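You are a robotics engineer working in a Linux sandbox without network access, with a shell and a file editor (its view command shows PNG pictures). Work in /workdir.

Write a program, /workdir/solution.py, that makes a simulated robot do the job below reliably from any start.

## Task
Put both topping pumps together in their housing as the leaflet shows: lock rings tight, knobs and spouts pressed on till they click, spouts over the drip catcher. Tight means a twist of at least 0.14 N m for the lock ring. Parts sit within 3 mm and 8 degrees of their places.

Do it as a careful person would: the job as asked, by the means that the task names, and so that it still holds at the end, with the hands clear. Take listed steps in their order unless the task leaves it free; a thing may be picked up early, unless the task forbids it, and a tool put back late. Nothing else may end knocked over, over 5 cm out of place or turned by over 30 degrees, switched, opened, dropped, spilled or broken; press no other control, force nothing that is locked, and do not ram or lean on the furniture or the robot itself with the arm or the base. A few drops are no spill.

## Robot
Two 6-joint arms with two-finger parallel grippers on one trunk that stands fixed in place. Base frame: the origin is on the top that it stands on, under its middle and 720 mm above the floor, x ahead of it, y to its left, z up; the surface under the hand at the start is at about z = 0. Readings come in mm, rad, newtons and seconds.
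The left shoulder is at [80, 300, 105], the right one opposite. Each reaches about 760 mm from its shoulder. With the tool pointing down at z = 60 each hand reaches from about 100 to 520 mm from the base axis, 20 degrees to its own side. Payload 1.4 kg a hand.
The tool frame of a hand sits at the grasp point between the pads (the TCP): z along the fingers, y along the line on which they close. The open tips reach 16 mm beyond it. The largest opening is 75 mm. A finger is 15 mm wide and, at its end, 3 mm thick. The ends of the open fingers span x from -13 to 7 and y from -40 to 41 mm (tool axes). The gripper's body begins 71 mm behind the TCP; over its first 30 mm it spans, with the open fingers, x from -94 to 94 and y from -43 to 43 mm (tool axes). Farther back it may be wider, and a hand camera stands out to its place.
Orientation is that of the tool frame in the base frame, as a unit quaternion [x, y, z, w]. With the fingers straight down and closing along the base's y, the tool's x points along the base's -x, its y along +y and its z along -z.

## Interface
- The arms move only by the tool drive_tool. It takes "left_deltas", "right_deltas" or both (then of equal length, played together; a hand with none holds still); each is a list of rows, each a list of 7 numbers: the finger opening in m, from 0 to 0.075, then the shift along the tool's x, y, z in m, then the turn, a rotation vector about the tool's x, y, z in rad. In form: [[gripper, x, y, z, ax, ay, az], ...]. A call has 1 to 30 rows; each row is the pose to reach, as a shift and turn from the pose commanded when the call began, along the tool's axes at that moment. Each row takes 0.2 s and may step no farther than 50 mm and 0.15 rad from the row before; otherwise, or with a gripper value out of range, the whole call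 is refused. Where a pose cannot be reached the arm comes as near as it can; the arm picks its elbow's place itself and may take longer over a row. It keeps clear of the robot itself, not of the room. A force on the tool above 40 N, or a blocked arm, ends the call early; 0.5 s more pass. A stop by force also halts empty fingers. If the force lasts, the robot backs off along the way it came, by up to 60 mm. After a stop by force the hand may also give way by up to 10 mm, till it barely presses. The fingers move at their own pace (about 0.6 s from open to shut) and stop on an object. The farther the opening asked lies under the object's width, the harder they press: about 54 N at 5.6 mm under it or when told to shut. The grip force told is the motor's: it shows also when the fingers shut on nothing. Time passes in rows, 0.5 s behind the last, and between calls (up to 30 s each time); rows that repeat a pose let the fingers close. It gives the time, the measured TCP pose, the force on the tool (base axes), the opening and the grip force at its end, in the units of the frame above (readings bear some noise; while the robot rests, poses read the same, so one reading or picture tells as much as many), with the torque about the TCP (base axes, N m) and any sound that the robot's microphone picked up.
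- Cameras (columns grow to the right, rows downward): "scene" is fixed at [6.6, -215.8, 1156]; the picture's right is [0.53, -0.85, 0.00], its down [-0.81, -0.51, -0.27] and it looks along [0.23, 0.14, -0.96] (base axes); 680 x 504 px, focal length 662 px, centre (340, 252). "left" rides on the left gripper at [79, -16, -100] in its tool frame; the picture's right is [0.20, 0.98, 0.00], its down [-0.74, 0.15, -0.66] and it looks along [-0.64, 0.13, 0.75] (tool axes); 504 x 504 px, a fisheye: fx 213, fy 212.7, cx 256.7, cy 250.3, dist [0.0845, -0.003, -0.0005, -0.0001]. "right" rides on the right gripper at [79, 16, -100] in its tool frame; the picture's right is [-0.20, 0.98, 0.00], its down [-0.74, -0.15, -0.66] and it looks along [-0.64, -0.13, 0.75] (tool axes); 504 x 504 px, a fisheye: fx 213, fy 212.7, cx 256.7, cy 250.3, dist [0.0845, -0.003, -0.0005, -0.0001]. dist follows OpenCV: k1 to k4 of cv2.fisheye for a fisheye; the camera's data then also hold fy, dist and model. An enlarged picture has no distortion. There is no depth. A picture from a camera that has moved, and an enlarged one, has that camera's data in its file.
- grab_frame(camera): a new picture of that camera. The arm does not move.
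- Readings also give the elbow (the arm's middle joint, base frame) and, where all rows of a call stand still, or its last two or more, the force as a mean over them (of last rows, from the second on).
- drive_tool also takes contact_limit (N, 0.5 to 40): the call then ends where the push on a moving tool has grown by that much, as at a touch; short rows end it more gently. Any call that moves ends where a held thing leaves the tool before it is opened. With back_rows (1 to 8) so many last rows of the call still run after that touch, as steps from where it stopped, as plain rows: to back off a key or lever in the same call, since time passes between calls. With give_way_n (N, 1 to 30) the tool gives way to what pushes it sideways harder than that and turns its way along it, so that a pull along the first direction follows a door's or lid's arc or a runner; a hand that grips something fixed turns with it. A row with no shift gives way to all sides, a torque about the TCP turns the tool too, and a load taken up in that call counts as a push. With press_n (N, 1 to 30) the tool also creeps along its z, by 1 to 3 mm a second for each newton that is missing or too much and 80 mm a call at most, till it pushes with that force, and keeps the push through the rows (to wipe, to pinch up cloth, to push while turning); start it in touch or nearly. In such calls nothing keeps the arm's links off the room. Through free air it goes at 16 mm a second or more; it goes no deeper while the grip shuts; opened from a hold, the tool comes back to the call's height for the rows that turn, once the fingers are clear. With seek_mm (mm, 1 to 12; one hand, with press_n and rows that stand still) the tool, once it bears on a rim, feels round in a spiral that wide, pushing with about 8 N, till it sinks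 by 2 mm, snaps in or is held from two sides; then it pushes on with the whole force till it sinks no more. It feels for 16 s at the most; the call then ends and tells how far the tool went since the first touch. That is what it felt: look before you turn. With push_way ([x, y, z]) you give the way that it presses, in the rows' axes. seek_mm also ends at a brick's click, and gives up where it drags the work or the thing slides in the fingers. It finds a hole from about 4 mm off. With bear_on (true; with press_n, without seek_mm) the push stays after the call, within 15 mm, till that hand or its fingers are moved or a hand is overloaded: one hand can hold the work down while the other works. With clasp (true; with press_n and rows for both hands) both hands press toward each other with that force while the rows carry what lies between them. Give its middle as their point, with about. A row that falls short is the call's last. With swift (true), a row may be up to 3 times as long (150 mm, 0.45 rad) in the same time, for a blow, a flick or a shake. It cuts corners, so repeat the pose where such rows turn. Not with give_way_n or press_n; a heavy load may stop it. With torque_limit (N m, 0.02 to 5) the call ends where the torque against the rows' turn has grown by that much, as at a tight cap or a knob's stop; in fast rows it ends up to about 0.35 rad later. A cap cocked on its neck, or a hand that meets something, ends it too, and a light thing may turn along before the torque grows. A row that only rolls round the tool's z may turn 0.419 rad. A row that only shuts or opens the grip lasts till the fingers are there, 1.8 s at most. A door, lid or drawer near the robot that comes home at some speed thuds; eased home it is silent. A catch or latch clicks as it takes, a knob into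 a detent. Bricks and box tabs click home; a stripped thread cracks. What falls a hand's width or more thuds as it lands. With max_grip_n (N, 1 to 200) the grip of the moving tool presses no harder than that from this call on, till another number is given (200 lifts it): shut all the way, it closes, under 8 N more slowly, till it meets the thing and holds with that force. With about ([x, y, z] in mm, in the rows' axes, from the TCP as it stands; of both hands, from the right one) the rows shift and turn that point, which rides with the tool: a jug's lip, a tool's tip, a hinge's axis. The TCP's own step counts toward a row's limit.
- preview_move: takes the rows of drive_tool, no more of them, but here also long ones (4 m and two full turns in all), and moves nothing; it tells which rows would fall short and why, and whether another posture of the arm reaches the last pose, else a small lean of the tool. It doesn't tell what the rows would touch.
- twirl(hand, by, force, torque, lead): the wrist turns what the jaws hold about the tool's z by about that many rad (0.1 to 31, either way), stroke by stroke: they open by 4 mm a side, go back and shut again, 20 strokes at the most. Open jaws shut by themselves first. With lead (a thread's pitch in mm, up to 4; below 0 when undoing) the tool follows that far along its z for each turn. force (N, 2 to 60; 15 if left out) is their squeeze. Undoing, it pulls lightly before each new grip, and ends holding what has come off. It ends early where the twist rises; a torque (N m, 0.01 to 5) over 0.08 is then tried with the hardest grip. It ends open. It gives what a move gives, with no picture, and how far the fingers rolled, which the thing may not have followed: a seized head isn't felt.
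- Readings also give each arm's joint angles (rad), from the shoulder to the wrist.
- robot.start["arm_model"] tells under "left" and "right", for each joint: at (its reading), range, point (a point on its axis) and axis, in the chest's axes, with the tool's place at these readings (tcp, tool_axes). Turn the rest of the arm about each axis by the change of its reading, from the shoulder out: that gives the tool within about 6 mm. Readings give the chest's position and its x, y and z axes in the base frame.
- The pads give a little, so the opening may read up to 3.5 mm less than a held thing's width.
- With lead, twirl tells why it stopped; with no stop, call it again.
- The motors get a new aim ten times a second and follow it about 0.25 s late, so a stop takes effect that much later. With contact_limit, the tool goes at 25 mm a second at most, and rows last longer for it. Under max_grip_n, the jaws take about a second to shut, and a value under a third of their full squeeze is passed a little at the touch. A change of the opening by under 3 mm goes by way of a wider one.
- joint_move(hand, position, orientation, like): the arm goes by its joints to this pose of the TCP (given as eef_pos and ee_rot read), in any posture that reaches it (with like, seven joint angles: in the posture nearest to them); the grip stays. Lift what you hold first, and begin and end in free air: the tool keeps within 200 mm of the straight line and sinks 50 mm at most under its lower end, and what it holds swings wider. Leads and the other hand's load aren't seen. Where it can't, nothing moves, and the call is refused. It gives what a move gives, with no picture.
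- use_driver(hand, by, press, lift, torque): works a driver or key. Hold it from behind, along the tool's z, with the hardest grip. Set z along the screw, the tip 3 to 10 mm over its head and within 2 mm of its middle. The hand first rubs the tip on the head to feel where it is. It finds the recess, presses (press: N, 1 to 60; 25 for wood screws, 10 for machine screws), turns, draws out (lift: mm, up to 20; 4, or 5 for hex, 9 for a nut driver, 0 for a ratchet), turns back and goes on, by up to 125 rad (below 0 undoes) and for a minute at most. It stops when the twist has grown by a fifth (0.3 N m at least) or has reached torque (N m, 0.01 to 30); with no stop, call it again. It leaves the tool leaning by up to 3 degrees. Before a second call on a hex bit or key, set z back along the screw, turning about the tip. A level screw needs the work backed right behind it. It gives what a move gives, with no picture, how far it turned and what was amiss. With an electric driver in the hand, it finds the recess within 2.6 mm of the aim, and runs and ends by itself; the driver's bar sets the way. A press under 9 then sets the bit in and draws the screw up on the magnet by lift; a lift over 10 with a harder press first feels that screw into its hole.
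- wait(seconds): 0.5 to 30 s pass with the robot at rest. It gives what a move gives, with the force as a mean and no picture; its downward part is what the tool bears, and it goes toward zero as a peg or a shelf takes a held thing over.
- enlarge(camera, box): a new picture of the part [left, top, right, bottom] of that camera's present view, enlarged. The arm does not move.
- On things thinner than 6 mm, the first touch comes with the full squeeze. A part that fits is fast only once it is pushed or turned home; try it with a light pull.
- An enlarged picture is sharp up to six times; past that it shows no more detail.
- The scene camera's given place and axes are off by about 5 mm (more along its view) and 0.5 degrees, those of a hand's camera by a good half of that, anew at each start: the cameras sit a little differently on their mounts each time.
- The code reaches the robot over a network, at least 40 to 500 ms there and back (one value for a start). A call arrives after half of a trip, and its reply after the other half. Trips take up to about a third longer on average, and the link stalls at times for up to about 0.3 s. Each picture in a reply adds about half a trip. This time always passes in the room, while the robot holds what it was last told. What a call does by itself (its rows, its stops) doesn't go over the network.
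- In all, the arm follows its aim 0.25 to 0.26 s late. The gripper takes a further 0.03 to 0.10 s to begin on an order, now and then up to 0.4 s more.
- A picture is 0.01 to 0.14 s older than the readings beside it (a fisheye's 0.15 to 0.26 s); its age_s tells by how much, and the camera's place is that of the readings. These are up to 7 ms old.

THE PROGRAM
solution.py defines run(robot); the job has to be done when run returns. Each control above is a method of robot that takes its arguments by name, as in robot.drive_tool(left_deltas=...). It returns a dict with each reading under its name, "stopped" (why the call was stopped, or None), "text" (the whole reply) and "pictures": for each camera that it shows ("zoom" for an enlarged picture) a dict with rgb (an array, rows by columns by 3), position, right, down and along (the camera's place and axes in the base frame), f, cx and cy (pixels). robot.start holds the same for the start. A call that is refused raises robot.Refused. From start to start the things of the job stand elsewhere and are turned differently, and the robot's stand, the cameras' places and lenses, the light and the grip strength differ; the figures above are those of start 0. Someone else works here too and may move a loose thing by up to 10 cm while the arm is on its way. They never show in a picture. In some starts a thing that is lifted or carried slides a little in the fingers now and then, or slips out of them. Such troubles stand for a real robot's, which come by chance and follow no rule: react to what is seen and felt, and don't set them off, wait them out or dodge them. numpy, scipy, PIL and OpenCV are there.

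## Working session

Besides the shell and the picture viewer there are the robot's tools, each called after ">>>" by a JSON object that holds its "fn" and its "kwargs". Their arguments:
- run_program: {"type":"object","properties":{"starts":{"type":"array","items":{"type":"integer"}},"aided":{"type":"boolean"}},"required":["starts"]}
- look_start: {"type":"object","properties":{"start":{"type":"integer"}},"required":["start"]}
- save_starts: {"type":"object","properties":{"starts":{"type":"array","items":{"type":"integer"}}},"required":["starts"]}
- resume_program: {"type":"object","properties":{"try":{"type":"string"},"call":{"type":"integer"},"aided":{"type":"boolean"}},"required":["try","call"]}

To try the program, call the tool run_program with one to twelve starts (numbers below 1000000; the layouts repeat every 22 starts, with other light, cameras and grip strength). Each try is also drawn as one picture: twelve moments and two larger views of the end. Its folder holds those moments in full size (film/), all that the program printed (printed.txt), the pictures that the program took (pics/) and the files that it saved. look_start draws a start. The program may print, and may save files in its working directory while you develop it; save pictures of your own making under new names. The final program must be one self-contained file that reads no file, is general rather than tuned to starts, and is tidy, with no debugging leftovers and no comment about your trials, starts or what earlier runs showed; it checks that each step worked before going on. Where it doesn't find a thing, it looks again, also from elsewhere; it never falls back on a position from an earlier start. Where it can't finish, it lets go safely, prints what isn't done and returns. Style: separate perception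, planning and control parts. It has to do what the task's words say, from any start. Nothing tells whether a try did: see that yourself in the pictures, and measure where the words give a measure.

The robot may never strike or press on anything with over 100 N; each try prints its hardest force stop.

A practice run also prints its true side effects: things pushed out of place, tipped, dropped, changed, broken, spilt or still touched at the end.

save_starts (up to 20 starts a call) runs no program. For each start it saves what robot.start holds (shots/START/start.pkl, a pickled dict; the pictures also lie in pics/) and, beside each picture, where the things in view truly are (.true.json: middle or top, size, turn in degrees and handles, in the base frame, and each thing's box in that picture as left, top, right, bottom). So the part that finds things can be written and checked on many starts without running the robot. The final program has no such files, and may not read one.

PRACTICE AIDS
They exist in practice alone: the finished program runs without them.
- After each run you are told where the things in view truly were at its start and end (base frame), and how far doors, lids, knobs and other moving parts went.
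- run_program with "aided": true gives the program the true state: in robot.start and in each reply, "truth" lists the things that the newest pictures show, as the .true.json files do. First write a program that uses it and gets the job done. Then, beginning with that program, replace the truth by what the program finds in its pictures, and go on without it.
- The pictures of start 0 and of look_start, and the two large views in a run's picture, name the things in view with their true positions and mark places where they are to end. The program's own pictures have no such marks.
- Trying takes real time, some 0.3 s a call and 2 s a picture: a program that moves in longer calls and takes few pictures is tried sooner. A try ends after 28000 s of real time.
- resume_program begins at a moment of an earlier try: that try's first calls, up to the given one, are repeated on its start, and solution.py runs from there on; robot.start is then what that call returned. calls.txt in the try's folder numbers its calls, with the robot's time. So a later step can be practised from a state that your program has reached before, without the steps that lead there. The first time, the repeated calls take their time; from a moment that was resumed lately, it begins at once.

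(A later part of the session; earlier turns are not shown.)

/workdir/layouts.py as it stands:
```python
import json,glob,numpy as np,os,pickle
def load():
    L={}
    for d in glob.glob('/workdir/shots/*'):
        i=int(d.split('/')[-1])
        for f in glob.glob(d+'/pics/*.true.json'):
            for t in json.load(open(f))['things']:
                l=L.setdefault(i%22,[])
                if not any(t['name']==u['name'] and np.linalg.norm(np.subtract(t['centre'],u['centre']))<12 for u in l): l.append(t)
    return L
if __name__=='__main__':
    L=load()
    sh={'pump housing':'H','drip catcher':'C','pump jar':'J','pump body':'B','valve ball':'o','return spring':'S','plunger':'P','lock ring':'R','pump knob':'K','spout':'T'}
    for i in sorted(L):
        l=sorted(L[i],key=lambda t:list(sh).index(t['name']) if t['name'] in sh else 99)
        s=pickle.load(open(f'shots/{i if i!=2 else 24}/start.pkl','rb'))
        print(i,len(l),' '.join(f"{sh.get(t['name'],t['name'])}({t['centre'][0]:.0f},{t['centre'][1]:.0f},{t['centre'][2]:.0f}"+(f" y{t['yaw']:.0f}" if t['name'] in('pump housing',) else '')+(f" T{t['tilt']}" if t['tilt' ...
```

```bash
cd /workdir && python3 moved.py 013:10 | tail -30; ls pics assets | head -60; cat moved.py; cat lg.py
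```

```text
232 valve ball [371 128 157] -> [371 127 147] yaw -40.0 tilt 26
233 valve ball [371 127 147] -> [372 127 146] yaw -40.0 tilt 26
234 pump body [355 128  83] -> [354 128  83] yaw -89.0 tilt 0
234 valve ball [372 127 146] -> [370 128  36] yaw -57.0 tilt 25
246 valve ball [189 -80   8] -> [189 -79   8] yaw 102.0 tilt 11
247 valve ball [189 -79   8] -> [189 -79  51] yaw 102.0 tilt 11
248 valve ball [370 128  36] -> [371  23 163] yaw 157.0 tilt 25
252 valve ball [371  23 163] -> [371  24 158] yaw 157.0 tilt 24
254 valve ball [371  24 158] -> [370  24 158] yaw 157.0 tilt 24
256 valve ball [370  24 158] -> [371  25 144] yaw 158.0 tilt 24
258 pump body [355  24  83] -> [354  23  83] yaw -89.0 tilt 0
258 valve ball [371  25 144] -> [370  24  36] yaw 133.0 tilt 71
259 pump jar [355  24  62] -> [355  23  62] yaw -90.0 tilt 0
259 pump body [354  23  83] -> [354  22  83] yaw -90.0 tilt 0
259 valve ball [370  24  36] -> [370  22  36] yaw 119.0 tilt 92
268 return spring [305 267  43] -> [305 266  43] yaw -110.0 tilt 0
269 return spring [305 266  43] -> [303 267  87] yaw -110.0 tilt 0
270 return spring [303 267  87] -> [369 126 184] yaw -88.0 tilt 0
272 return spring [369 126 184] -> [370 127 184] yaw -88.0 tilt 0
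274 return spring [370 127 184] -> [371 127 150] yaw -88.0 tilt 1
275 return spring [371 127 150] -> [370 127 149] yaw -88.0 tilt 1
276 return spring [370 127 149] -> [370 127  69] yaw -88.0 tilt 0
286 return spring [ 87 -55  35] -> [ 87 -56  35] yaw -27.0 tilt 0
287 return spring [ 87 -56  35] -> [ 85 -54  74] yaw -27.0 tilt 1
288 return spring [ 85 -54  74] -> [308   5 322] yaw 174.0 tilt 64
289 return spring [308   5 322] -> [370  22 186] yaw 140.0 tilt 1
291 return spring [370  22 186] -> [370  22 185] yaw 140.0 tilt 1
293 return spring [370  22 185] -> [370  21 154] yaw 140.0 tilt 0
294 return spring [370  21 154] -> [369  21 152] yaw 140.0 tilt 0
295 return spring [369  21 152] -> [370  22  69] yaw 137.0 tilt 0
assets:
bg.npy
labels.png
leaflet.png

pics:
"changes in the truth of a run"
from rl import *
for run in sys.argv[1:]:
    K=[]
    for n,c in calls(run).items():
        T=c[3].get('truth') or []
        for t in T:
            same=[k for k in K if k['name']==t['name']];key=lambda t:(t['centre'],t['tilt'])
            if any(key(k)==key(t) for k in same): continue
            same=[k for k in same if not any(key(u)==key(k) for u in T)];k=min(same,key=lambda k:np.linalg.norm(np.subtract(k['centre'],t['centre'])),default=None)
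            full=len([k for k in K if k['name']==t['name']])>=(1 if any(w in t['name'] for w in('housing','catcher','board')) else 2)
            if k and(full or np.linalg.norm(np.subtract(k['centre'],t['centre']))<30): print(n,t['name'],np.int32(k['centre']),'->',np.int32(t['centre']),'yaw',t['yaw'],'tilt',t['tilt']);K.remove(k)
            K.append(t)
"lg.py RUN FROM TO [kinds]: condensed log"
import sys,re;from rl import rundir
a,b=int(sys.argv[2]),int(sys.argv[3]);kinds=sys.argv[4:];cur=''
for l in open(rundir(sys.argv[1])+'/log.txt'):
    m=re.match(r'\s*(\d+)\s+([\d.]+)(.*)',l)
    if not m:
        if a<=n<=b and not re.match(r'\s*[~^]+$',l): print(l.rstrip()[:150])
        continue
    n=int(m[1]);t=m[3].strip()
    if t.startswith('make_move'): cur=t[10:].split(' _')[0]
    if not a<=n<=b or t.startswith(('look','travel','post_w','back_off','make_move','recover')): continue
    if t.startswith('seen'):
        h,r=t.split(']',1);t=h.replace("'",'').replace(',','')+'] '+'; '.join(x.strip() for x in r.split(';') if '*' in x or any(k in x for k in kinds+[cur]))
    if t.startswith(('take','put_in','align','check_seat','set_down','press_home','screw_on')): t=re.sub('<.*>','',t)
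    if t.startswith('.') and 'T' not in kinds: t=re.sub(r' T \[.*?\]','',t)
    print(n,re.sub(r'\[ ','[',re.sub(' +',' ',t)))
```

```bash
cd /workdir && cat models.py | head -120
```

```text
"""Parametric meshes (mm). A model is a list of (V,F,material)."""
import numpy as np
from kin import rot,pose
def loft(rings,cap0=False,cap1=False):
    rings=np.array(rings,float);m,n=rings.shape[:2];V=rings.reshape(-1,3)
    i,j=np.meshgrid(np.arange(m-1),np.arange(n),indexing='ij');a=(i*n+j).ravel();b=(i*n+(j+1)%n).ravel()
    F=[np.c_[a,b,b+n],np.c_[a,b+n,a+n]];k=np.arange(n)
    if cap0: V=np.vstack([V,rings[0].mean(0)]);F.append(np.c_[(k+1)%n,k,np.full(n,len(V)-1)])
    if cap1: V=np.vstack([V,rings[-1].mean(0)]);F.append(np.c_[k+(m-1)*n,(k+1)%n+(m-1)*n,np.full(n,len(V)-1)])
    return V,np.vstack(F)
def rev(prof,c=(0,0,0),n=32,caps=(True,True)):
    a=np.arange(n)*2*np.pi/n
    return loft([np.c_[r*np.cos(a),r*np.sin(a),np.full(n,z)]+c for r,z in prof],*caps)
def rr(x0,x1,y0,y1,z,r=0,k=3):
    if not r: return [(x1,y1,z),(x0,y1,z),(x0,y0,z),(x1,y0,z)]
    return [(cx+r*np.cos(a),cy+r*np.sin(a),z) for i,(cx,cy) in enumerate([(x1-r,y1-r),(x0+r,y1-r),(x0+r,y0+r),(x1-r,y0+r)]) for a in (i+np.arange(k+1)/k)*np.pi/2]
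def box(x0,x1,y0,y1,z0,z1): return loft([rr(x0,x1,y0,y1,z0),rr(x0,x1,y0,y1,z1)],1,1)
def tube(path,r,n=16,ref=(1,0,0)):
    path=np.array(path,float);d=np.diff(path,axis=0);d/=np.linalg.norm(d,axis=1)[:,None];t=np.vstack([d[0],d[:-1]+d[1:],d[-1]]);t/=np.linalg.norm(t,axis=1)[:,None]
    u=np.cross(t,ref);u/=np.linalg.norm(u,axis=1)[:,None];v=np.cross(t,u);a=np.arange(n)*2*np.pi/n
    return loft(path[:,None]+r*(np.cos(a)[None,:,None]*u[:,None]+np.sin(a)[None,:,None]*v[:,None]),1,1)
def bend(a,b,c,r,k=6):
    a,b,c=map(lambda v:np.array(v,float),(a,b,c));u=(a-b)/np.linalg.norm(a-b);v=(c-b)/np.linalg.norm(c-b);t=np.linspace(0,np.pi/2,k)[:,None]
    return list(b+r*u*(1-np.sin(t))+r*v*(1-np.cos(t)))
def xf(m,T): return (m[0]@T[:3,:3].T+T[:3,3],m[1] if np.linalg.det(T[:3,:3])>0 else m[1][:,::-1])+tuple(m[2:])
PAR=dict(
 housing=dict(w=100,y0=-35,y1=99,h=82,ix=82.5,iy0=-25,iy1=89,fx=79.5,fy0=-22.5,fy1=86.5,fz=4,dx=22,dz=30,tz=3,lz=8,ty=-99,tx=92,ty0=-95.5,ty1=-41,lx0=10,lx1=92,lz0=40,lz1=72),
 jar=dict(x=29,y=55,bx=28,by=54,h=100,t=2,r=4),
 body=dict(r=16.7,ri=13,rc=14.7,h=114,pz=92,pt=3,px=31,py0=-73,py1=41,sy=-54,sr=9.5,sh=103,si=5,sc=6.5,kx=26,kz=83,pipez=44,piper=4.5,ny=0),
 spout=dict(sr=4.5,sl=11,cr=8.5,cz=26,r=6,h=49,L=64.5,nz=29,b1=11,b2=9),
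 plunger=dict(R=12.3,ph=10,r=5,h=84,tr=3.3,tz=81.5),
 ring=dict(R=23.5,R2=22.4,h=18,hole=6),
 knob=dict(sr=9,sz=10,R=18,z0=12.5,z1=22,r2=14,z2=25,h=26,hr=5.3,hc=7),
 spring=dict(R=10.7,w=1.1,h=70),
 ball=dict(r=8),
 catcher=dict(x=90,y=26,h=19,t=2,r=4,bx=89,by=25,pitch=19,rz=18),
 board=dict(x=110,y=140,h=8,cx=-48,cy=91,cr=22,ci=18,ch=30,row=-112,ax=-88,ar=9,ai=5,ah=12,bx=-34,br=8,bh=24,hx=26,hr=18,hi=14,hh=13,sx=88,sy=-48,sr=10,si=5.5,sh=20,ry=-110,rw=12,rd=6,rh=45,nz=41,nw=7.5),
 leaflet=dict(w=210,y0=-96.5,y1=96.5,h=265),
)
import json,os
if os.path.exists('/workdir/par.json'):
    for k,v in json.load(open('/workdir/par.json')).items(): PAR[k].update({a:b for a,b in v.items() if a in PAR[k]})
class NS:
    def __init__(s,d): s.__dict__.update(d)
def build(kind,par=None,fit=False):
    base={'blue':'board','teal':'board','red':'knob','brown':'knob'}.get(kind,kind)
    p=NS(par or PAR.get(base,{}));M=[]
    def add(m,mat): M.append((m[0],m[1],mat))
    if base=='housing':
        add(loft([rr(-p.w,p.w,p.y0,p.y1,0),rr(-p.w,p.w,p.y0,p.y1,p.h),rr(-p.ix,p.ix,p.iy0,p.iy1,p.h),rr(-p.fx,p.fx,p.fy0,p.fy1,p.dz),rr(-p.fx,p.fx,p.fy0,p.fy1,p.fz)],1,1),'steel')
        add(box(-p.dx,p.dx,p.fy0,p.fy1,p.fz,p.dz),'steel')
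        add(loft([rr(-p.w,p.w,p.ty,p.y0,0),rr(-p.w,p.w,p.ty,p.y0,p.lz),rr(-p.tx,p.tx,p.ty0,p.ty1,p.lz),rr(-p.tx+1,p.tx-1,p.ty0+.5,p.ty1-.5,p.tz)],1,1),'steel')
        add(box(p.lx0,p.lx1,p.y0-.3,p.y0,p.lz0,p.lz1),'redlabel');add(box(-p.lx1,-p.lx0,p.y0-.3,p.y0,p.lz0,p.lz1),'brownlabel')
        if not fit:
            add(loft([rr(-p.w-.05,p.w+.05,p.y0-.05,p.y1+.05,z) for z in (p.dz-.15,p.dz+.15)]),'seam')
            add(loft([rr(-p.w-.05,p.w+.05,p.ty-.05,p.y0,z) for z in (p.tz-.3,p.tz+.3)]),'seam')
    if base=='jar':
        add(loft([rr(-p.bx+1,p.bx-1,-p.by+1,p.by-1,0,p.r),rr(-p.bx,p.bx,-p.by,p.by,1.5,p.r),rr(-p.x,p.x,-p.y,p.y,p.h,p.r),rr(-p.x+p.t,p.x-p.t,-p.y+p.t,p.y-p.t,p.h,p.r*.6),rr(-p.bx+p.t,p.bx-p.t,-p.by+p.t,p.by-p.t,3,p.r*.6)],1,1),'white')
    if base=='catcher':
        add(loft([rr(-p.bx,p.bx,-p.by,p.by,0,p.r),rr(-p.x,p.x,-p.y,p.y,p.h,p.r),rr(-p.x+p.t,p.x-p.t,-p.y+p.t,p.y-p.t,p.h,p.r*.6),rr(-p.bx+p.t,p.bx-p.t,-p.by+p.t,p.by-p.t,2,p.r*.6)],1,1),'black')
        for i in range(-4,5): add(box(i*p.pitch-1.2,i*p.pitch+1.2,-p.y+p.t,p.y-p.t,2,p.rz),'black')
    if base=='body':
        add(rev([(p.r-1.5,0),(p.r,1.5),(p.r,p.pz-p.pt)],(0,p.ny,0),caps=(1,0)),'steel')
        add(rev([(p.r+.01,p.pz-.001),(p.r,p.pz),(p.r,p.h-.4),(p.r-.4,p.h),(p.rc,p.h),(p.ri,p.h-2),(p.ri,6)],(0,p.ny,0),caps=(0,1)),'steel')
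        add(rev([(p.sr+.01,p.pz-.001),(p.sr,p.pz),(p.sr,p.sh),(p.sc,p.sh),(p.si,p.sh-1.7),(p.si,p.pz+.05)],(0,p.sy,0),24,(0,1)),'steel')
        a=np.arange(32)*2*np.pi/32;d=np.c_[np.cos(a),np.sin(a)];sq=d/np.abs(d).max(1)[:,None]
        out=np.c_[sq[:,0]*p.px,np.where(sq[:,1]>0,sq[:,1]*p.py1,-sq[:,1]*p.py0)];Z=lambda xy,z:np.c_[xy,np.full(32,z)]
        add(loft([Z(d*15,p.pz-p.pt),Z(out,p.pz-p.pt),Z(out,p.pz),Z(d*15,p.pz)]),'steel')
        g=p.px-p.kx
        for s in(-1,1): add(loft([rr(*sorted([s*(p.kx-3),s*(p.kx-dd)]),p.py0+g+3,p.py1-g-3,z) for dd,z in[(2,p.kz),(0,p.kz+2.5),(0,p.pz-p.pt)]],1,1),'steel')
        for y,s in((p.py0+g,1),(p.py1-g,-1)): add(loft([rr(-p.kx+3,p.kx-3,*sorted([y+s*3,y+s*dd]),z) for dd,z in[(2,p.kz),(0,p.kz+2.5),(0,p.pz-p.pt)]],1,1),'steel')
        A,B,C=(0,-15,p.pipez-2),(0,p.sy,p.pipez),(0,p.sy,p.pz-1);add(tube([A]+bend(A,B,C,9)+[C],p.piper,12),'steel')
        if not fit:
            for z in(3,5.7,8.4,11.1): add(rev([(p.r+.03,p.h-z-.1),(p.r+.03,p.h-z+.1)],caps=(0,0)),'seam')
            add(rev([(p.r+.03,5.9),(p.r+.03,6.1)],caps=(0,0)),'seam')
    if base=='spout':
        add(rev([(p.sr-1.5,0),(p.sr,2),(p.sr,p.sl),(p.cr-.5,p.sl),(p.cr,p.sl+.5),(p.cr,p.cz-1.5),(p.cr-1.5,p.cz),(p.r,p.cz)],n=24),'steel')
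        A,B,C,D=(0,0,p.cz),(0,0,p.h),(0,-p.L,p.h),(0,-p.L,p.nz);add(tube([A]+bend(A,B,C,p.b1)+bend(B,C,D,p.b2)+[D],p.r,20),'steel')
        add(rev([(4,p.nz-.05),(4,p.nz)],(0,-p.L,0),16),'black')
    if base=='plunger':
        add(rev([(p.R-1.2,0),(p.R,1.5),(p.R,p.ph-.4),(p.R-.4,p.ph)]),'white');add(rev([(p.r,p.ph),(p.r,p.tz),(p.tr,p.h)],n=24),'steel')
    if base=='ring':
        a=np.arange(48)*2*np.pi/48;R=np.tile([p.R,(p.R+p.R2)/2-.15,p.R2,(p.R+p.R2)/2-.15],12);C=lambda r,z:np.c_[r*np.cos(a),r*np.sin(a),np.full(48,z)]
        add(loft([C(p.hole,p.h),C(p.hole,13),C(17.5,13),C(17.5,0),C(R,0),C(R,p.h),C(p.hole,p.h)]),'ringblack')
    if base=='knob':
        add(rev([(p.hr,12),(p.hr,2),(p.hc,0),(p.sr,0),(p.sr,p.sz),(p.R,p.z0),(p.R,p.z1),(p.r2,p.z2),(p.r2*.5,p.h-.2),(1,p.h)]),kind)
    if base=='spring':
        t=np.linspace(0,11,11*14+1);z=np.interp(t,[0,1,10,11],[p.w,p.w+1.4,p.h-p.w-1.4,p.h-p.w])
        add(tube(np.c_[p.R*np.cos(2*np.pi*t),p.R*np.sin(2*np.pi*t),z],p.w*1.05,6,(0,0,1)),'wire')
    if base=='ball':
        t=np.linspace(.05,np.pi-.05,14);add(rev(np.c_[p.r*np.sin(t),p.r-p.r*np.cos(t)],n=24),'chrome')
    if base=='board':
        add(loft([rr(-p.x+d,p.x-d,-p.y+d,p.y-d,z,3-d) for d,z in[(1,0),(0,1),(0,p.h-1.2),(1.2,p.h)]],1,1),kind)
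        for x,y,r,i,h in[(p.cx,p.cy,p.cr,p.ci,p.ch),(p.ax,p.row,p.ar,p.ai,p.ah),(p.hx,p.row,p.hr,p.hi,p.hh),(p.sx,p.sy,p.sr,p.si,p.sh)]:
            add(rev([(r+.01,p.h-.001),(r,p.h),(r,h),(i+.6,h),(i,h-.6),(i,p.h+.02)],(x,y,0),24,(0,1)),kind)
        add(rev([(p.br,p.h),(p.br,p.bh-2),(p.br-2,p.bh)],(p.bx,p.row,0),24),kind)
        add(box(p.sx-p.rw,p.sx+p.rw,p.ry-p.rd,p.ry+p.rd,p.h,p.nz),kind)
        for s in(-1,1): add(box(*sorted([p.sx+s*p.rw,p.sx+s*p.nw]),p.ry-p.rd,p.ry+p.rd,p.nz,p.rh),kind)
        if kind=='blue': M=[xf(m,np.diag([-1.,1,1,1])) for m in M]
    if base=='leaflet':
        add(loft([[(x,p.y0,0),(x,p.y1,0),(x,p.y1,p.h)] for x in(-p.w,p.w)],1,1),'leaflet')
    if base=='finger':   # the +y finger, inner face at y=0
        S=[(-60,-94,7.5,1.8,24),(-51,-94,7.3,1.6,21),(-48,-78,7.2,1.5,20),(-41,-60,7.1,1.3,17.5),(-32,-48,7,1,14.3),(-20,-37,6.8,.6,10),(-8,-26.5,6.6,.2,6),(14.5,-6.5,6.2,0,2.9),(16,-4.5,5,0,2.2)]
        add(loft([rr(x0,x1,y0,y1,z) for z,x0,x1,y0,y1 in S],1,1),'robot')
        add(box(-94,7.5,0,25,-64,-60),'robot')
    if base=='palm':
        add(box(-94,6,-42,42,-76,-71),'robot');add(box(-86,-2,-43,43,-85,-76),'robot')
        for y in(-33,-11,11,33): add(loft([rr(-92,4,y-5,y+5,z,4) for z in(-84,-76)],1,1),'robot')
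        add(rev([(28.5,-195),(28.5,-85)],(-44,0,0)),'robot');add(box(-95,-70,-12,12,-110,-85),'robot')
    return M
```

View /workdir/assets/leaflet.png

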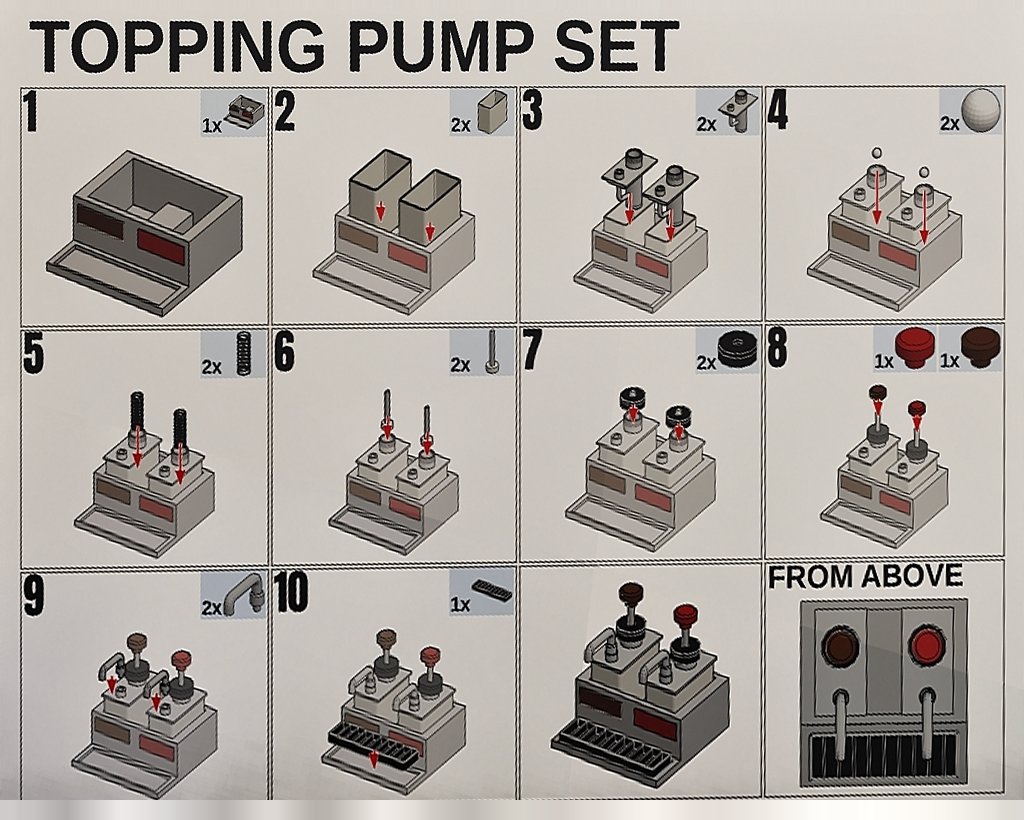

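```bash
cd /workdir && cat par.json; echo; python3 layouts.py | head -60
```

```text
{"housing": {"y0": -33.7, "ix": 82.2, "iy0": -24.0, "iy1": 88.9, "fx": 82.2, "fy0": -23.6, "fy1": 88.9, "fz": 10.5, "dx": 21.9, "dz": 35.0, "tz": 6.2, "lz": 10.7, "tx": 92.5, "ty0": -95.5, "ty1": -40.0, "lx0": 11.8, "lx1": 92, "lz0": 42.8, "lz1": 71.4}, "body": {"r": 16.74, "ri": 13.0, "rc": 14.5, "pz": 90.5, "pt": 2.5, "py0": -73.1, "py1": 41, "sy": -54.3, "sr": 9.36, "sh": 102.0, "si": 5.0, "sc": 6.2, "kx": 26.0, "kz": 81.1, "pipez": 41.5, "piper": 4.5}, "jar": {"x": 29, "bx": 28.5, "by": 54.7, "t": 2.2, "r": 3.5}, "catcher": {"y": 26, "h": 19, "t": 2, "r": 3.85, "bx": 89.5, "by": 25.2, "pitch": 18.4, "rz": 17}, "spout": {"sr": 4.55, "sl": 10.6, "cr": 8.5, "cz": 24.6, "r": 6, "h": 48.3, "L": 62.1, "nz": 29.2, "b1": 11.4, "b2": 10.1}, "plunger": {"R": 12.55, "ph": 11.8, "r": 5, "tr": 3.5, "tz": 82.2}, "ring": {"R": 23.45, "R2": 22.5, "h": 17.6, "hole": 5.9}, "knob": {"sr": 8.9, "sz": 10, "R": 17.95, "z0": 13, "z1": 22.7, "r2": 14.3, "z2": 25.3, "hr": 5.3, "hc": 6.8}, "spring": {"R": 10.75, "w": 1.05, "h": 70}, "ball": {"r": 8}}
0 16 H(303,-25,41 y-90) C(252,-493,10) J(433,378,55 T5) J(418,-366,58) B(371,237,65) B(387,-208,65) o(266,233,16) o(512,-180,8) S(464,7,35) S(92,26,35) P(280,187,50) P(282,-207,50) R(70,130,9) R(181,-359,14 T12) K(453,70,13) T(184,233,9 T78) | [398. 296. 126.] [ 399. -298.  126.]
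1 17 H(303,-125,41 y-90) C(468,-621,10) J(470,224,58) J(441,-456,58) B(462,37,65) B(408,-324,64 T7) o(132,-314,8) S(88,-77,35) S(355,-540,35) P(242,108,50) P(70,-414,42) R(140,92,9) R(179,-555,9) K(317,206,22 T4) K(42,-168,13) T(302,314,8 T96) T(138,-150,8 T96) | [396. 297. 122.] [ 396. -302.  126.]
2 16 H(303,175,41 y-90) C(385,-253,10) J(380,571,55 T5) J(406,-132,58) B(413,372,65) B(413,-22,65) o(105,484,8) o(245,-173,16) S(503,573,35) S(471,79,11 T90) P(134,363,42) P(147,306,42) R(294,321,17) K(116,588,13) K(211,-6,21) T(311,545,8 T96) | [188. 626. 111.] [ 398. -297.  120.]
3 16 H(253,-175,41 y-90) C(185,-627,10) J(316,143,58) J(363,-472,58) B(363,22,65) B(363,-372,65) o(311,241,8) o(375,-558,8) S(115,-58,35) S(403,-619,35) P(396,-157,42) P(250,-365,50) R(403,-62,13 T11) R(-13,-153,9) K(213,-38,21) T(161,179,11 T98) | [398. 297. 114.] [ 398. -297.  122.]
4 16 H(325,-212,41 y-94) C(364,-765,10) J(384,79,58) J(583,-566,50) B(413,-28,65) B(413,-422,65) o(66,-161,8) S(350,169,35) S(242,-398,43) P(84,-48,42) P(374,-485,50) R(90,54,9) R(375,-665,9) K(402,176,13) K(475,-342,13) T(200,76,17 T126) | [398. 297. 103.] [ 187. -628.  122.]
5 17 H(305,-206,41 y89) C(391,-673,10) J(420,149,56 T6) J(413,-522,58) B(458,-193,57) B(413,-422,65) o(136,121,8) o(143,-297,8) S(182,171,35) S(393,-332,35) P(127,54,42) P(287,-524,50) R(279,1,17) R(324,-350,15 T15) K(374,-4,21) K(143,-484,13) T(278,176,8 T96) | [396. 297. 114.] [ 398. -297.  121.]
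6 16 H(303,-225,41 y-90) C(222,-738,10) J(413,72,58) J(474,-551,58) B(413,-28,65) B(413,-422,65) o(304,-13,16) o(341,-557,16) S(145,-102,35) S(350,-617,35) P(93,-27,42) P(145,-381,42) R(347,189,9) R(259,-459,17) K(454,-178,13) T(221,59,14 T90) | [396. 297. 114.] [ 187. -628.  120.]
7 16 H(287,184,41 y93) C(516,-274,10) J(334,592,50) J(518,-116,55 T5) B(270,355,65) B(387,-27,65) o(524,529,8) o(434,243,8) S(375,491,43) S(247,39,43) P(99,191,42) P(189,-229,42) R(116,470,9) R(349,-150,17) K(230,580,13 T180) T(195,603,8 T96) | [394. 297. 112.] [ 399. -297.  122.]
8 16 H(319,-223,41 y-10) C(322,-735,10) J(497,101,56 T17) J(496,-542,56 T6) B(381,-22,65) B(413,-422,65) o(145,135,8) o(6,-463,8) S(264,184,35) S(105,-88,35) P(514,-73,36 T49) P(69,-638,42) R(330,182,9) R(180,-486,14 T12) K(298,-42,21) T(255,91,16 T96) | [398. 297. 114.] [ 398. -297.  120.]
9 16 H(303,-225,41 y-90) C(278,-652,10) J(413,72,58) J(413,-522,58) B(346,190,57) B(373,-413,65) o(442,-130,8) o(158,-378,8) S(243,82,43) S(18,-465,35) P(465,204,42) P(485,-619,42) R(384,-12,17) R(59,-125,9) K(532,108,13) T(133,-75,8 T96) | [397. 297. 114.] [ 187. -627.  122.]
10 17 H(322,75,41 y-90) C(324,-409,10) J(450,396,58) J(522,-277,55 T6) B(421,264,65 T4) B(334,-129,65) o(307,473,8) o(189,-80,8) S(305,267,43) S(87,-55,35) P(224,466,42) P(479,-59,42) R(152,426,9) R(145,98,9) K(158,284,13) K(47,-167,13) T(280,379,16 T96) | [396. 297. 127.] [ 398. -297.  123.]
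11 16 H(303,-125,41 y-90) C(317,-628,10) J(372,223,58) J(387,-460,58) B(517,261,57) B(542,-435,57) o(65,-99,8) o(144,-25,8) S(453,-122,35) S(384,-286,43) P(287,68,50) P(126,-290,9 T96) R(450,-43,9) R(448,-195,9) K(103,83,13) T(381,73,16 T96) | [399. 297. 123.] [ 398. -297.  120.]
12 17 H(179,-133,41 y-88) C(269,-582,10) J(361,239,57 T8) J(523,-484,54 T10) B(383,76,65) B(394,-328,65) o(556,227,8) o(408,-142,8) S(322,-149,35) S(163,150,11 T90) P(142,215,9 T96) P(441,-478,50) R(120,112,9) R(382,-435,17) K(324,-40,13) K(354,-214,13) T(431,247,13 T98) | [395. 297. 137.] [ 388. -221.  120.]
13 16 H(306,-66,41 y-96) C(140,-557,10) J(446,294,55 T13) J(401,-426,58) B(-17,140,57) B(363,-272,65) o(318,-211,16) S(90,46,35) S(299,-389,43) P(283,155,50) P(132,-65,42) R(343,91,17) R(245,-303,17) K(255,400,13) K(295,-466,13) T(251,307,12 T98) | [398. 297. 124.] [ 305. -297.  128.]
14 18 H(298,70,41 y171) C(172,-400,10) J(233,494,50) J(531,-242,50) B(413,272,65) B(413,-122,65) o(149,210,8) o(450,148,8) S(447,46,35) S(145,71,35) P(295,304,50) P(455,-3,42) R(489,376,14 T14) R(296,-102,17) K(126,424,13) K(353,-266,21) T(246,336,16 T96) T(145,-108,8 T96) | [397. 297. 132.] [ 397. -297.  121.]
15 16 H(382,55,41 y-89) C(281,-330,10) J(372,464,56 T6) J(451,-229,58) B(254,281,65) B(413,-122,65) o(238,219,16) o(120,227,8) S(270,433,43) S(65,-132,35) P(229,110,42) P(124,-40,42) R(577,410,9) R(273,-204,17) K(452,192,13) T(165,467,9 T85) | [397. 297. 128.] [ 397. -297.  127.]
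16 16 H(303,-225,41 y-90) C(400,-673,10) J(497,124,56 T7) J(517,-508,54 T6) B(513,-2,36 T55) B(393,-410,65) o(333,-558,16) S(145,59,35) S(52,-488,35) P(198,175,42) P(242,-629,42) R(314,191,9) R(124,-529,9) K(109,-4,13) K(234,-458,21) T(330,78,16 T96) | [397. 297. 114.] [ 187. -627.  120.]
17 16 H(389,-39,41 y87) C(359,-503,10) J(471,353,56 T6) J(412,-323,58) B(427,173,65) B(413,-222,65) o(314,288,16) S(-12,242,35) S(61,-171,35) P(343,383,42) P(89,-83,42) R(236,0,9) R(296,-202,17) K(373,318,21) K(222,-556,13) T(217,357,13 T90) | [399. 297. 118.] [ 398. -297.  112.]
18 16 H(302,-232,41 y-90) C(386,-720,10) J(465,152,56 T16) J(507,-527,55 T6) B(453,-10,65) B(69,-595,26 T80) o(129,75,8) o(393,-450,16) S(456,-177,35) S(-8,-519,11 T90) P(333,114,50) P(156,-386,42) R(367,25,17) R(455,-234,9) K(438,-123,13) T(273,66,16 T96) | [398. 297. 104.] [ 187. -628.  119.]
19 16 H(388,-228,41 y7) C(306,-726,10) J(413,72,58) J(386,-577,58) B(384,191,57) B(413,-422,65) o(85,-432,8) S(133,149,35) S(196,-230,35) P(209,-137,42) P(601,-553,42) R(250,197,9) R(33,-461,9) K(136,29,13 T180) K(158,-545,13) T(449,-36,18 T18) | [398. 297. 127.] [ 399. -297.  127.]
20 16 H(303,25,41 y-90) C(247,-415,10) J(435,413,55 T6) J(495,-339,56 T7) B(413,222,65) B(424,-131,65) o(138,113,8) o(569,-244,8) S(209,421,35) S(467,13,35) P(362,315,50) P(23,-144,42) R(311,489,9) R(195,-119,14 T14) K(253,289,21) T(298,161,14 T98) | [398. 297. 114.] [ 398. -297.  121.]
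21 16 H(317,169,41 y-89) C(375,-314,10) J(377,537,58 T8) J(452,-149,58) B(413,372,65) B(418,-27,65) o(119,88,8) o(62,180,8) S(451,270,11 T90) S(68,110,35) P(238,567,42) P(344,-113,50) R(129,521,9) R(260,-175,17) K(277,337,21) T(239,401,16 T96) | [396. 297. 110.] [ 398. -297.  119.]
```

```bash
cd /workdir && cat train.py; cat kps.py; cat rl.py
```

```text
import os,sys,time,glob,pickle,mmap,numpy as np,cv2,nn
cv2.setNumThreads(0)
out,secs,lr0,nproc=sys.argv[1],float(sys.argv[2]),float(sys.argv[3]),int(sys.argv[4]);start=sys.argv[5] if len(sys.argv)>5 else None;REAL=float(os.environ.get('REAL',0))
sh=np.frombuffer(mmap.mmap(-1,nn.NP*12),'f4').reshape(3,-1);Wt,M,V2=sh
if start: Wt[:]=np.load(start)
else: nn.init(Wt,np.random.default_rng(0))
me=0
for i in range(1,nproc):
    if os.fork()==0: me=i;break
rng=np.random.default_rng();U=rng.uniform;NOISE=rng.normal(size=(400,400,3)).astype('f4');NOISE=NOISE*.7+NOISE[...,:1]*.5
def source(pat):
    pool=[]
    while 1:
        while len(pool)<5000:
            fs=glob.glob(pat)
            try: d=pickle.load(open(fs[rng.integers(len(fs))],'rb'));pool+=[d[i] for i in rng.permutation(len(d))[:max(1,len(d)//3)]]
            except Exception: pass
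        i=rng.integers(len(pool));pool[i],pool[-1]=pool[-1],pool[i];j,L=pool.pop();yield cv2.cvtColor(cv2.imdecode(np.frombuffer(j,'u1'),1),cv2.COLOR_BGR2RGB),L.copy()
AUG=float(os.environ.get('AUG',1))
def aug(im,L,real=False):
    if real:
        s=np.exp(rng.normal(0,.15)) if U()<.5 else 1;a=U(0,7) if s!=1 else 0;A=s*np.array([[np.cos(a),-np.sin(a)],[np.sin(a),np.cos(a)]]);w=(L[:,4]>0)/L[:,3]**2;hw=np.array(im.shape[1::-1])
        c=L[rng.choice(len(L),p=w/w.sum()),1:3]+U(-70,70,2) if w.sum() and U()<.8 else U(0,1,2)*hw;c=np.clip(c,96,hw-96).round();t=96-A@c
        im=cv2.warpAffine(im,np.c_[A,t],(192,192),flags=cv2.INTER_CUBIC if s!=1 else cv2.INTER_NEAREST);L[:,1:3]=L[:,1:3]@A.T+t;L[:,3]/=s;L=L[(abs(L[:,1:3]-95.5)<np.where(L[:,4:5]>0,99,130)).all(1)]
    for k in(0,1):
        if U()<.5: im=cv2.flip(im,1-k);L[:,1+k]=191-L[:,1+k]
    if U()<.5: im=cv2.transpose(im);L[:,1:3]=L[:,[2,1]]
    if U()>AUG: return im,L
    s=U(.75,1.25);im=cv2.transform(im.astype('f4'),(np.exp(rng.normal(0,.035,3)+rng.normal(0,.1))[:,None]*(s*np.eye(3)+(1-s)/3)))
    if U()<(.2 if real else .7): im=cv2.GaussianBlur(im,(0,0),U(.3,1.15))
    if U()<(.3 if real else .9): y,x=rng.integers(0,208,2);im=cv2.scaleAdd(NOISE[y:y+192,x:x+192],U(0,2)**2,im)
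    if not real and U()<.8: a=U(.2,1.3);im=cv2.addWeighted(im,1+a,cv2.GaussianBlur(im,(0,0),U(.8,1.6)),-a,0)
    return cv2.convertScaleAbs(cv2.max(im,(0,0,0,0))),L
E=lambda k,d:float(os.environ.get(k,d))
class Soap:
    def __init__(s,w): s.m=np.zeros_like(w);s.v=np.zeros_like(w);s.C=[np.zeros((n,n),'f4') for n in w.shape];s.Q=None;s.t=0;s.next=5;s.n=0
    def __call__(s,g):
        s.t+=1
        for C,h in zip(s.C,(g,g.T)): C*=.993;C+=h@h.T
        if s.t>=s.next:
            s.next=s.t+min(100,s.t//2+2);Q=[np.linalg.eigh(C+1e-12*np.eye(len(C),dtype='f4'))[1] for C in s.C]
            if s.Q: s.v=((Q[0].T@s.Q[0])**2)@s.v@((s.Q[1].T@Q[1])**2)
            s.Q=Q
        s.m*=B1;s.m+=(1-B1)*g
        if not s.Q: return 0*g
        A,B=s.Q;r=A.T@g@B;s.v*=.985;s.v+=.015*r*r;s.n+=1
        return A@((A.T@s.m@B)/(np.sqrt(s.v/(1-.985**s.n))+1e-7))@B.T
HOM=E('HOM',.15);AUX=E('AUX',.5);B1=E('B1',.9);nn.WO,nn.WS=E('WO',1),E('WS',1);nn.WX=E('WX',0);WD=E('WD',.02);NB=int(E('NB',3))
S=source('data/s*.pkl');R=source('data/r*.pkl');loc=Wt.copy();net=nn.Net(loc);t0=tl=time.time();it=0;acc=0;upd=np.zeros(nn.NP,'f4');UP=nn.split(upd);gn=None;opt=[Soap(np.vstack(p)) for p in UP];shared=Soap(np.zeros((97,4),'f4'))
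ema=Wt.copy();LRX=1
while (x:=(time.time()-t0)/secs)<1:
    loc[:]=Wt;net.gf[:]=0;nn.AUX=AUX*max(.1,1-1.5*x);nb=NB+int(NB*x)
    for b in range(nb): net.track=max(1/(it+1),.03)*(b==0);B=[aug(*next(R),True) if U()<REAL else aug(*next(S)) for i in range(2)];acc=acc+nn.step(net,*zip(*B))
    net.mu[-1]=net.mu[-2];MU=[np.tile(m,sp[0]**2).astype('f4') for m,sp in zip(net.mu,nn.SPEC)]
    for (w,b),m in zip(net.G,MU): w-=m[:,None]*b
    g=net.gf;g/=nb;n=np.linalg.norm(g);it+=1
    if not np.isfinite(n): continue
    gn=n if gn is None else .95*gn+.05*min(n,2*gn);g*=min(1,1.5*gn/n);lr=np.float32(LRX*lr0*min(1,it/60)*min(1,(1-x)/.85+.005))
    for i,((w,b),m) in enumerate(zip(UP,MU)):
        G=np.vstack(net.G[i]);u=opt[i](G)
        if i==len(UP)-1: u=.5*u+.5*np.tile(shared(G.reshape(97,-1,4).sum(1)),nn.K)
        u*=(256/len(w))**.5;w[:]=u[:-1]+WD*net.P[i][0];b[:]=u[-1]-m@w-net.lev[i]*np.maximum(0,1-net.rate[i]/HOM)*4
    Wt-=lr*upd
    if me==0: ema+=max(.003,4/(it+4))*(Wt-ema)
    if it%50==1: REAL,LRX=map(float,open('ctl.txt').read().split())
    if me==0 and time.time()-tl>min(secs/10.3,300):
        tl=time.time();print(f'{tl-t0:.0f}s it {it} heat {acc[1]/acc[0]:.3f} err {np.exp(acc[2]/acc[0]):.3f} scale {acc[3]/acc[0]:.3f} aux {acc[4]/acc[0]:.3f} gn {gn:.1f} w {np.linalg.norm(Wt):.0f}',flush=True);acc=0;np.save(out,Wt);np.save('ema.npy',ema)
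if me==0: np.save(out,Wt)
import numpy as np
def quad(n,x,y0,y1,z,r): return [(n,(s*x,y,z),r) for s in(-1,1) for y in dict.fromkeys((y0,y1))]
def leaf(u,v): return ((u/1024-.5)*420,96.5-193*v/820,265*(1-v/820))
BOARD=quad('board corner',109,-139,139,7.5,6)+[('cup',(-48,91,30),27),('ball seat',(-88,-112,12),10),('spring peg',(-34,-112,24),10),('plunger seat',(26,-112,13),20),('spout seat',(88,-48,20),12),('spout rest',(88,-110,43),14)]
KP=dict(ball=[('ball',(0,0,8),9)],spring=[('spring end',(0,0,1),14),('spring end',(0,0,69),14)],
 plunger=[('rod tip',(0,0,84),7),('piston',(0,0,11.8),17)],ring=[('ring top',(0,0,17.6),28),('ring foot',(0,0,0),28)],
 brown=[('brown cap',(0,0,26),22),('knob foot',(0,0,0),29)],red=[('red cap',(0,0,26),22),('knob foot',(0,0,0),29)],
 spout=[('stub',(0,0,0),9),('collar',(0,0,17.6),12),('first bend',(0,0,48.3),14),('second bend',(0,-62.1,48.3),14),('nozzle',(0,-62.1,29.2),9)],
 body=[('neck',(0,0,114),19),('socket',(0,-54.3,102),12),('barrel foot',(0,0,0),20)]+quad('lid front',31,-73.1,-73.1,90.5,6)+quad('lid back',31,41,41,90.5,6),
 jar=quad('jar rim',27.3,-53.3,53.3,100,6)+quad('jar foot',27.5,-53.7,53.7,.5,5),catcher=quad('catcher corner',88.3,-24.3,24.3,19,6),
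 housing=quad('outer corner',100,-33.7,99,82,6)+quad('inner corner',82.2,-24,88.9,82,6)+quad('tray corner',100,-99,-99,10.7,6)+[('brown label',(-51.9,-34,57.1),20),('red label',(51.9,-34,57.1),20)],
 teal=BOARD,blue=[(n,(-p[0],p[1],p[2]),r) for n,p,r in BOARD],
 leaflet=[('step 1',leaf(21,87),15),('step 4',leaf(1003,87),15),('step 7',leaf(517,326),15),('step 10',leaf(270,568),15),('plan view',leaf(764,561),15)],
 finger=[('fingertip',(0,1.2,16),7)])
CLS=list(dict.fromkeys(n for k in KP.values() for n,p,r in k));K=len(CLS)
"loading of harness runs"
import os;os.environ.setdefault('OPENBLAS_NUM_THREADS','1')
import pickle,glob,numpy as np,cv2,sys
from PIL import Image
def stream(f):
    f=open(f,'rb')
    while 1:
        try: yield pickle.load(f)
        except Exception: return
def rundir(run): return sorted(glob.glob(f'/workdir/runs/{run.replace(":","_start")}'))[-1]
def calls(run): return {c[0]:c for c in stream(rundir(run)+'/calls.pkl')}
def pic(run,c):
    k,p=list(c[3]['pictures'].items())[0];return dict(p,rgb=cv2.imdecode(np.frombuffer(p['rgb'],'u1'),1))
def draw(p,det,v=None,s=1.4,names=False):
    import sol
    V=sol.View(0,'',p,det,None,None);im=cv2.resize(p['rgb'],None,fx=s,fy=s,interpolation=cv2.INTER_CUBIC);P=lambda p:tuple(np.round(((p+.5)*s-.5)*16).astype(int).tolist())
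    for d,x in zip(V.seen,sol.pixels_of(p,V.seen['ray'])):
        cv2.circle(im,P(x),22,(0,255,0) if d['trust']>.5 else(255,160,0),-1,cv2.LINE_AA,4)
        if names: cv2.putText(im,str(d['mark']),tuple((x*s+2).astype(int).tolist()),0,.35,(255,0,0))
    for kind,pose,h,f in v['things'] if v else []:
        X=sol.carry(np.linalg.inv(v['pose'])@pose,sol.SHAPES[kind].marks)
        for x in sol.pixels_of(p,X[sol.in_picture(p,X)]): cv2.circle(im,P(x),64,(255,0,255),1,cv2.LINE_AA,4)
    return im
if __name__=='__main__':
    "rl.py RUN call... [-n names] [-p plain] [-s=scale]"
    import sol;from mont import mont
    run=sys.argv[1];C=calls(run);V={v['call']:v for v in stream(rundir(run)+'/views.pkl')};det=sol.Detector();N=[min(k for k in C if k>=int(a) and C[k][1] in('grab_frame','enlarge')) for a in sys.argv[2:] if a[0]!='-']
    s=([float(a[3:]) for a in sys.argv if a[:3]=='-s=']+[1.2])[0]
    ims=[cv2.resize(pic(run,C[n])['rgb'],None,fx=s,fy=s,interpolation=cv2.INTER_CUBIC) if '-p' in sys.argv else draw(pic(run,C[n]),det,V.get(n),s,'-n' in sys.argv) for n in N]
    mont(ims,'/tmp/m.png',min(len(ims),2 if len(ims)==4 else 3),labels=N)
```

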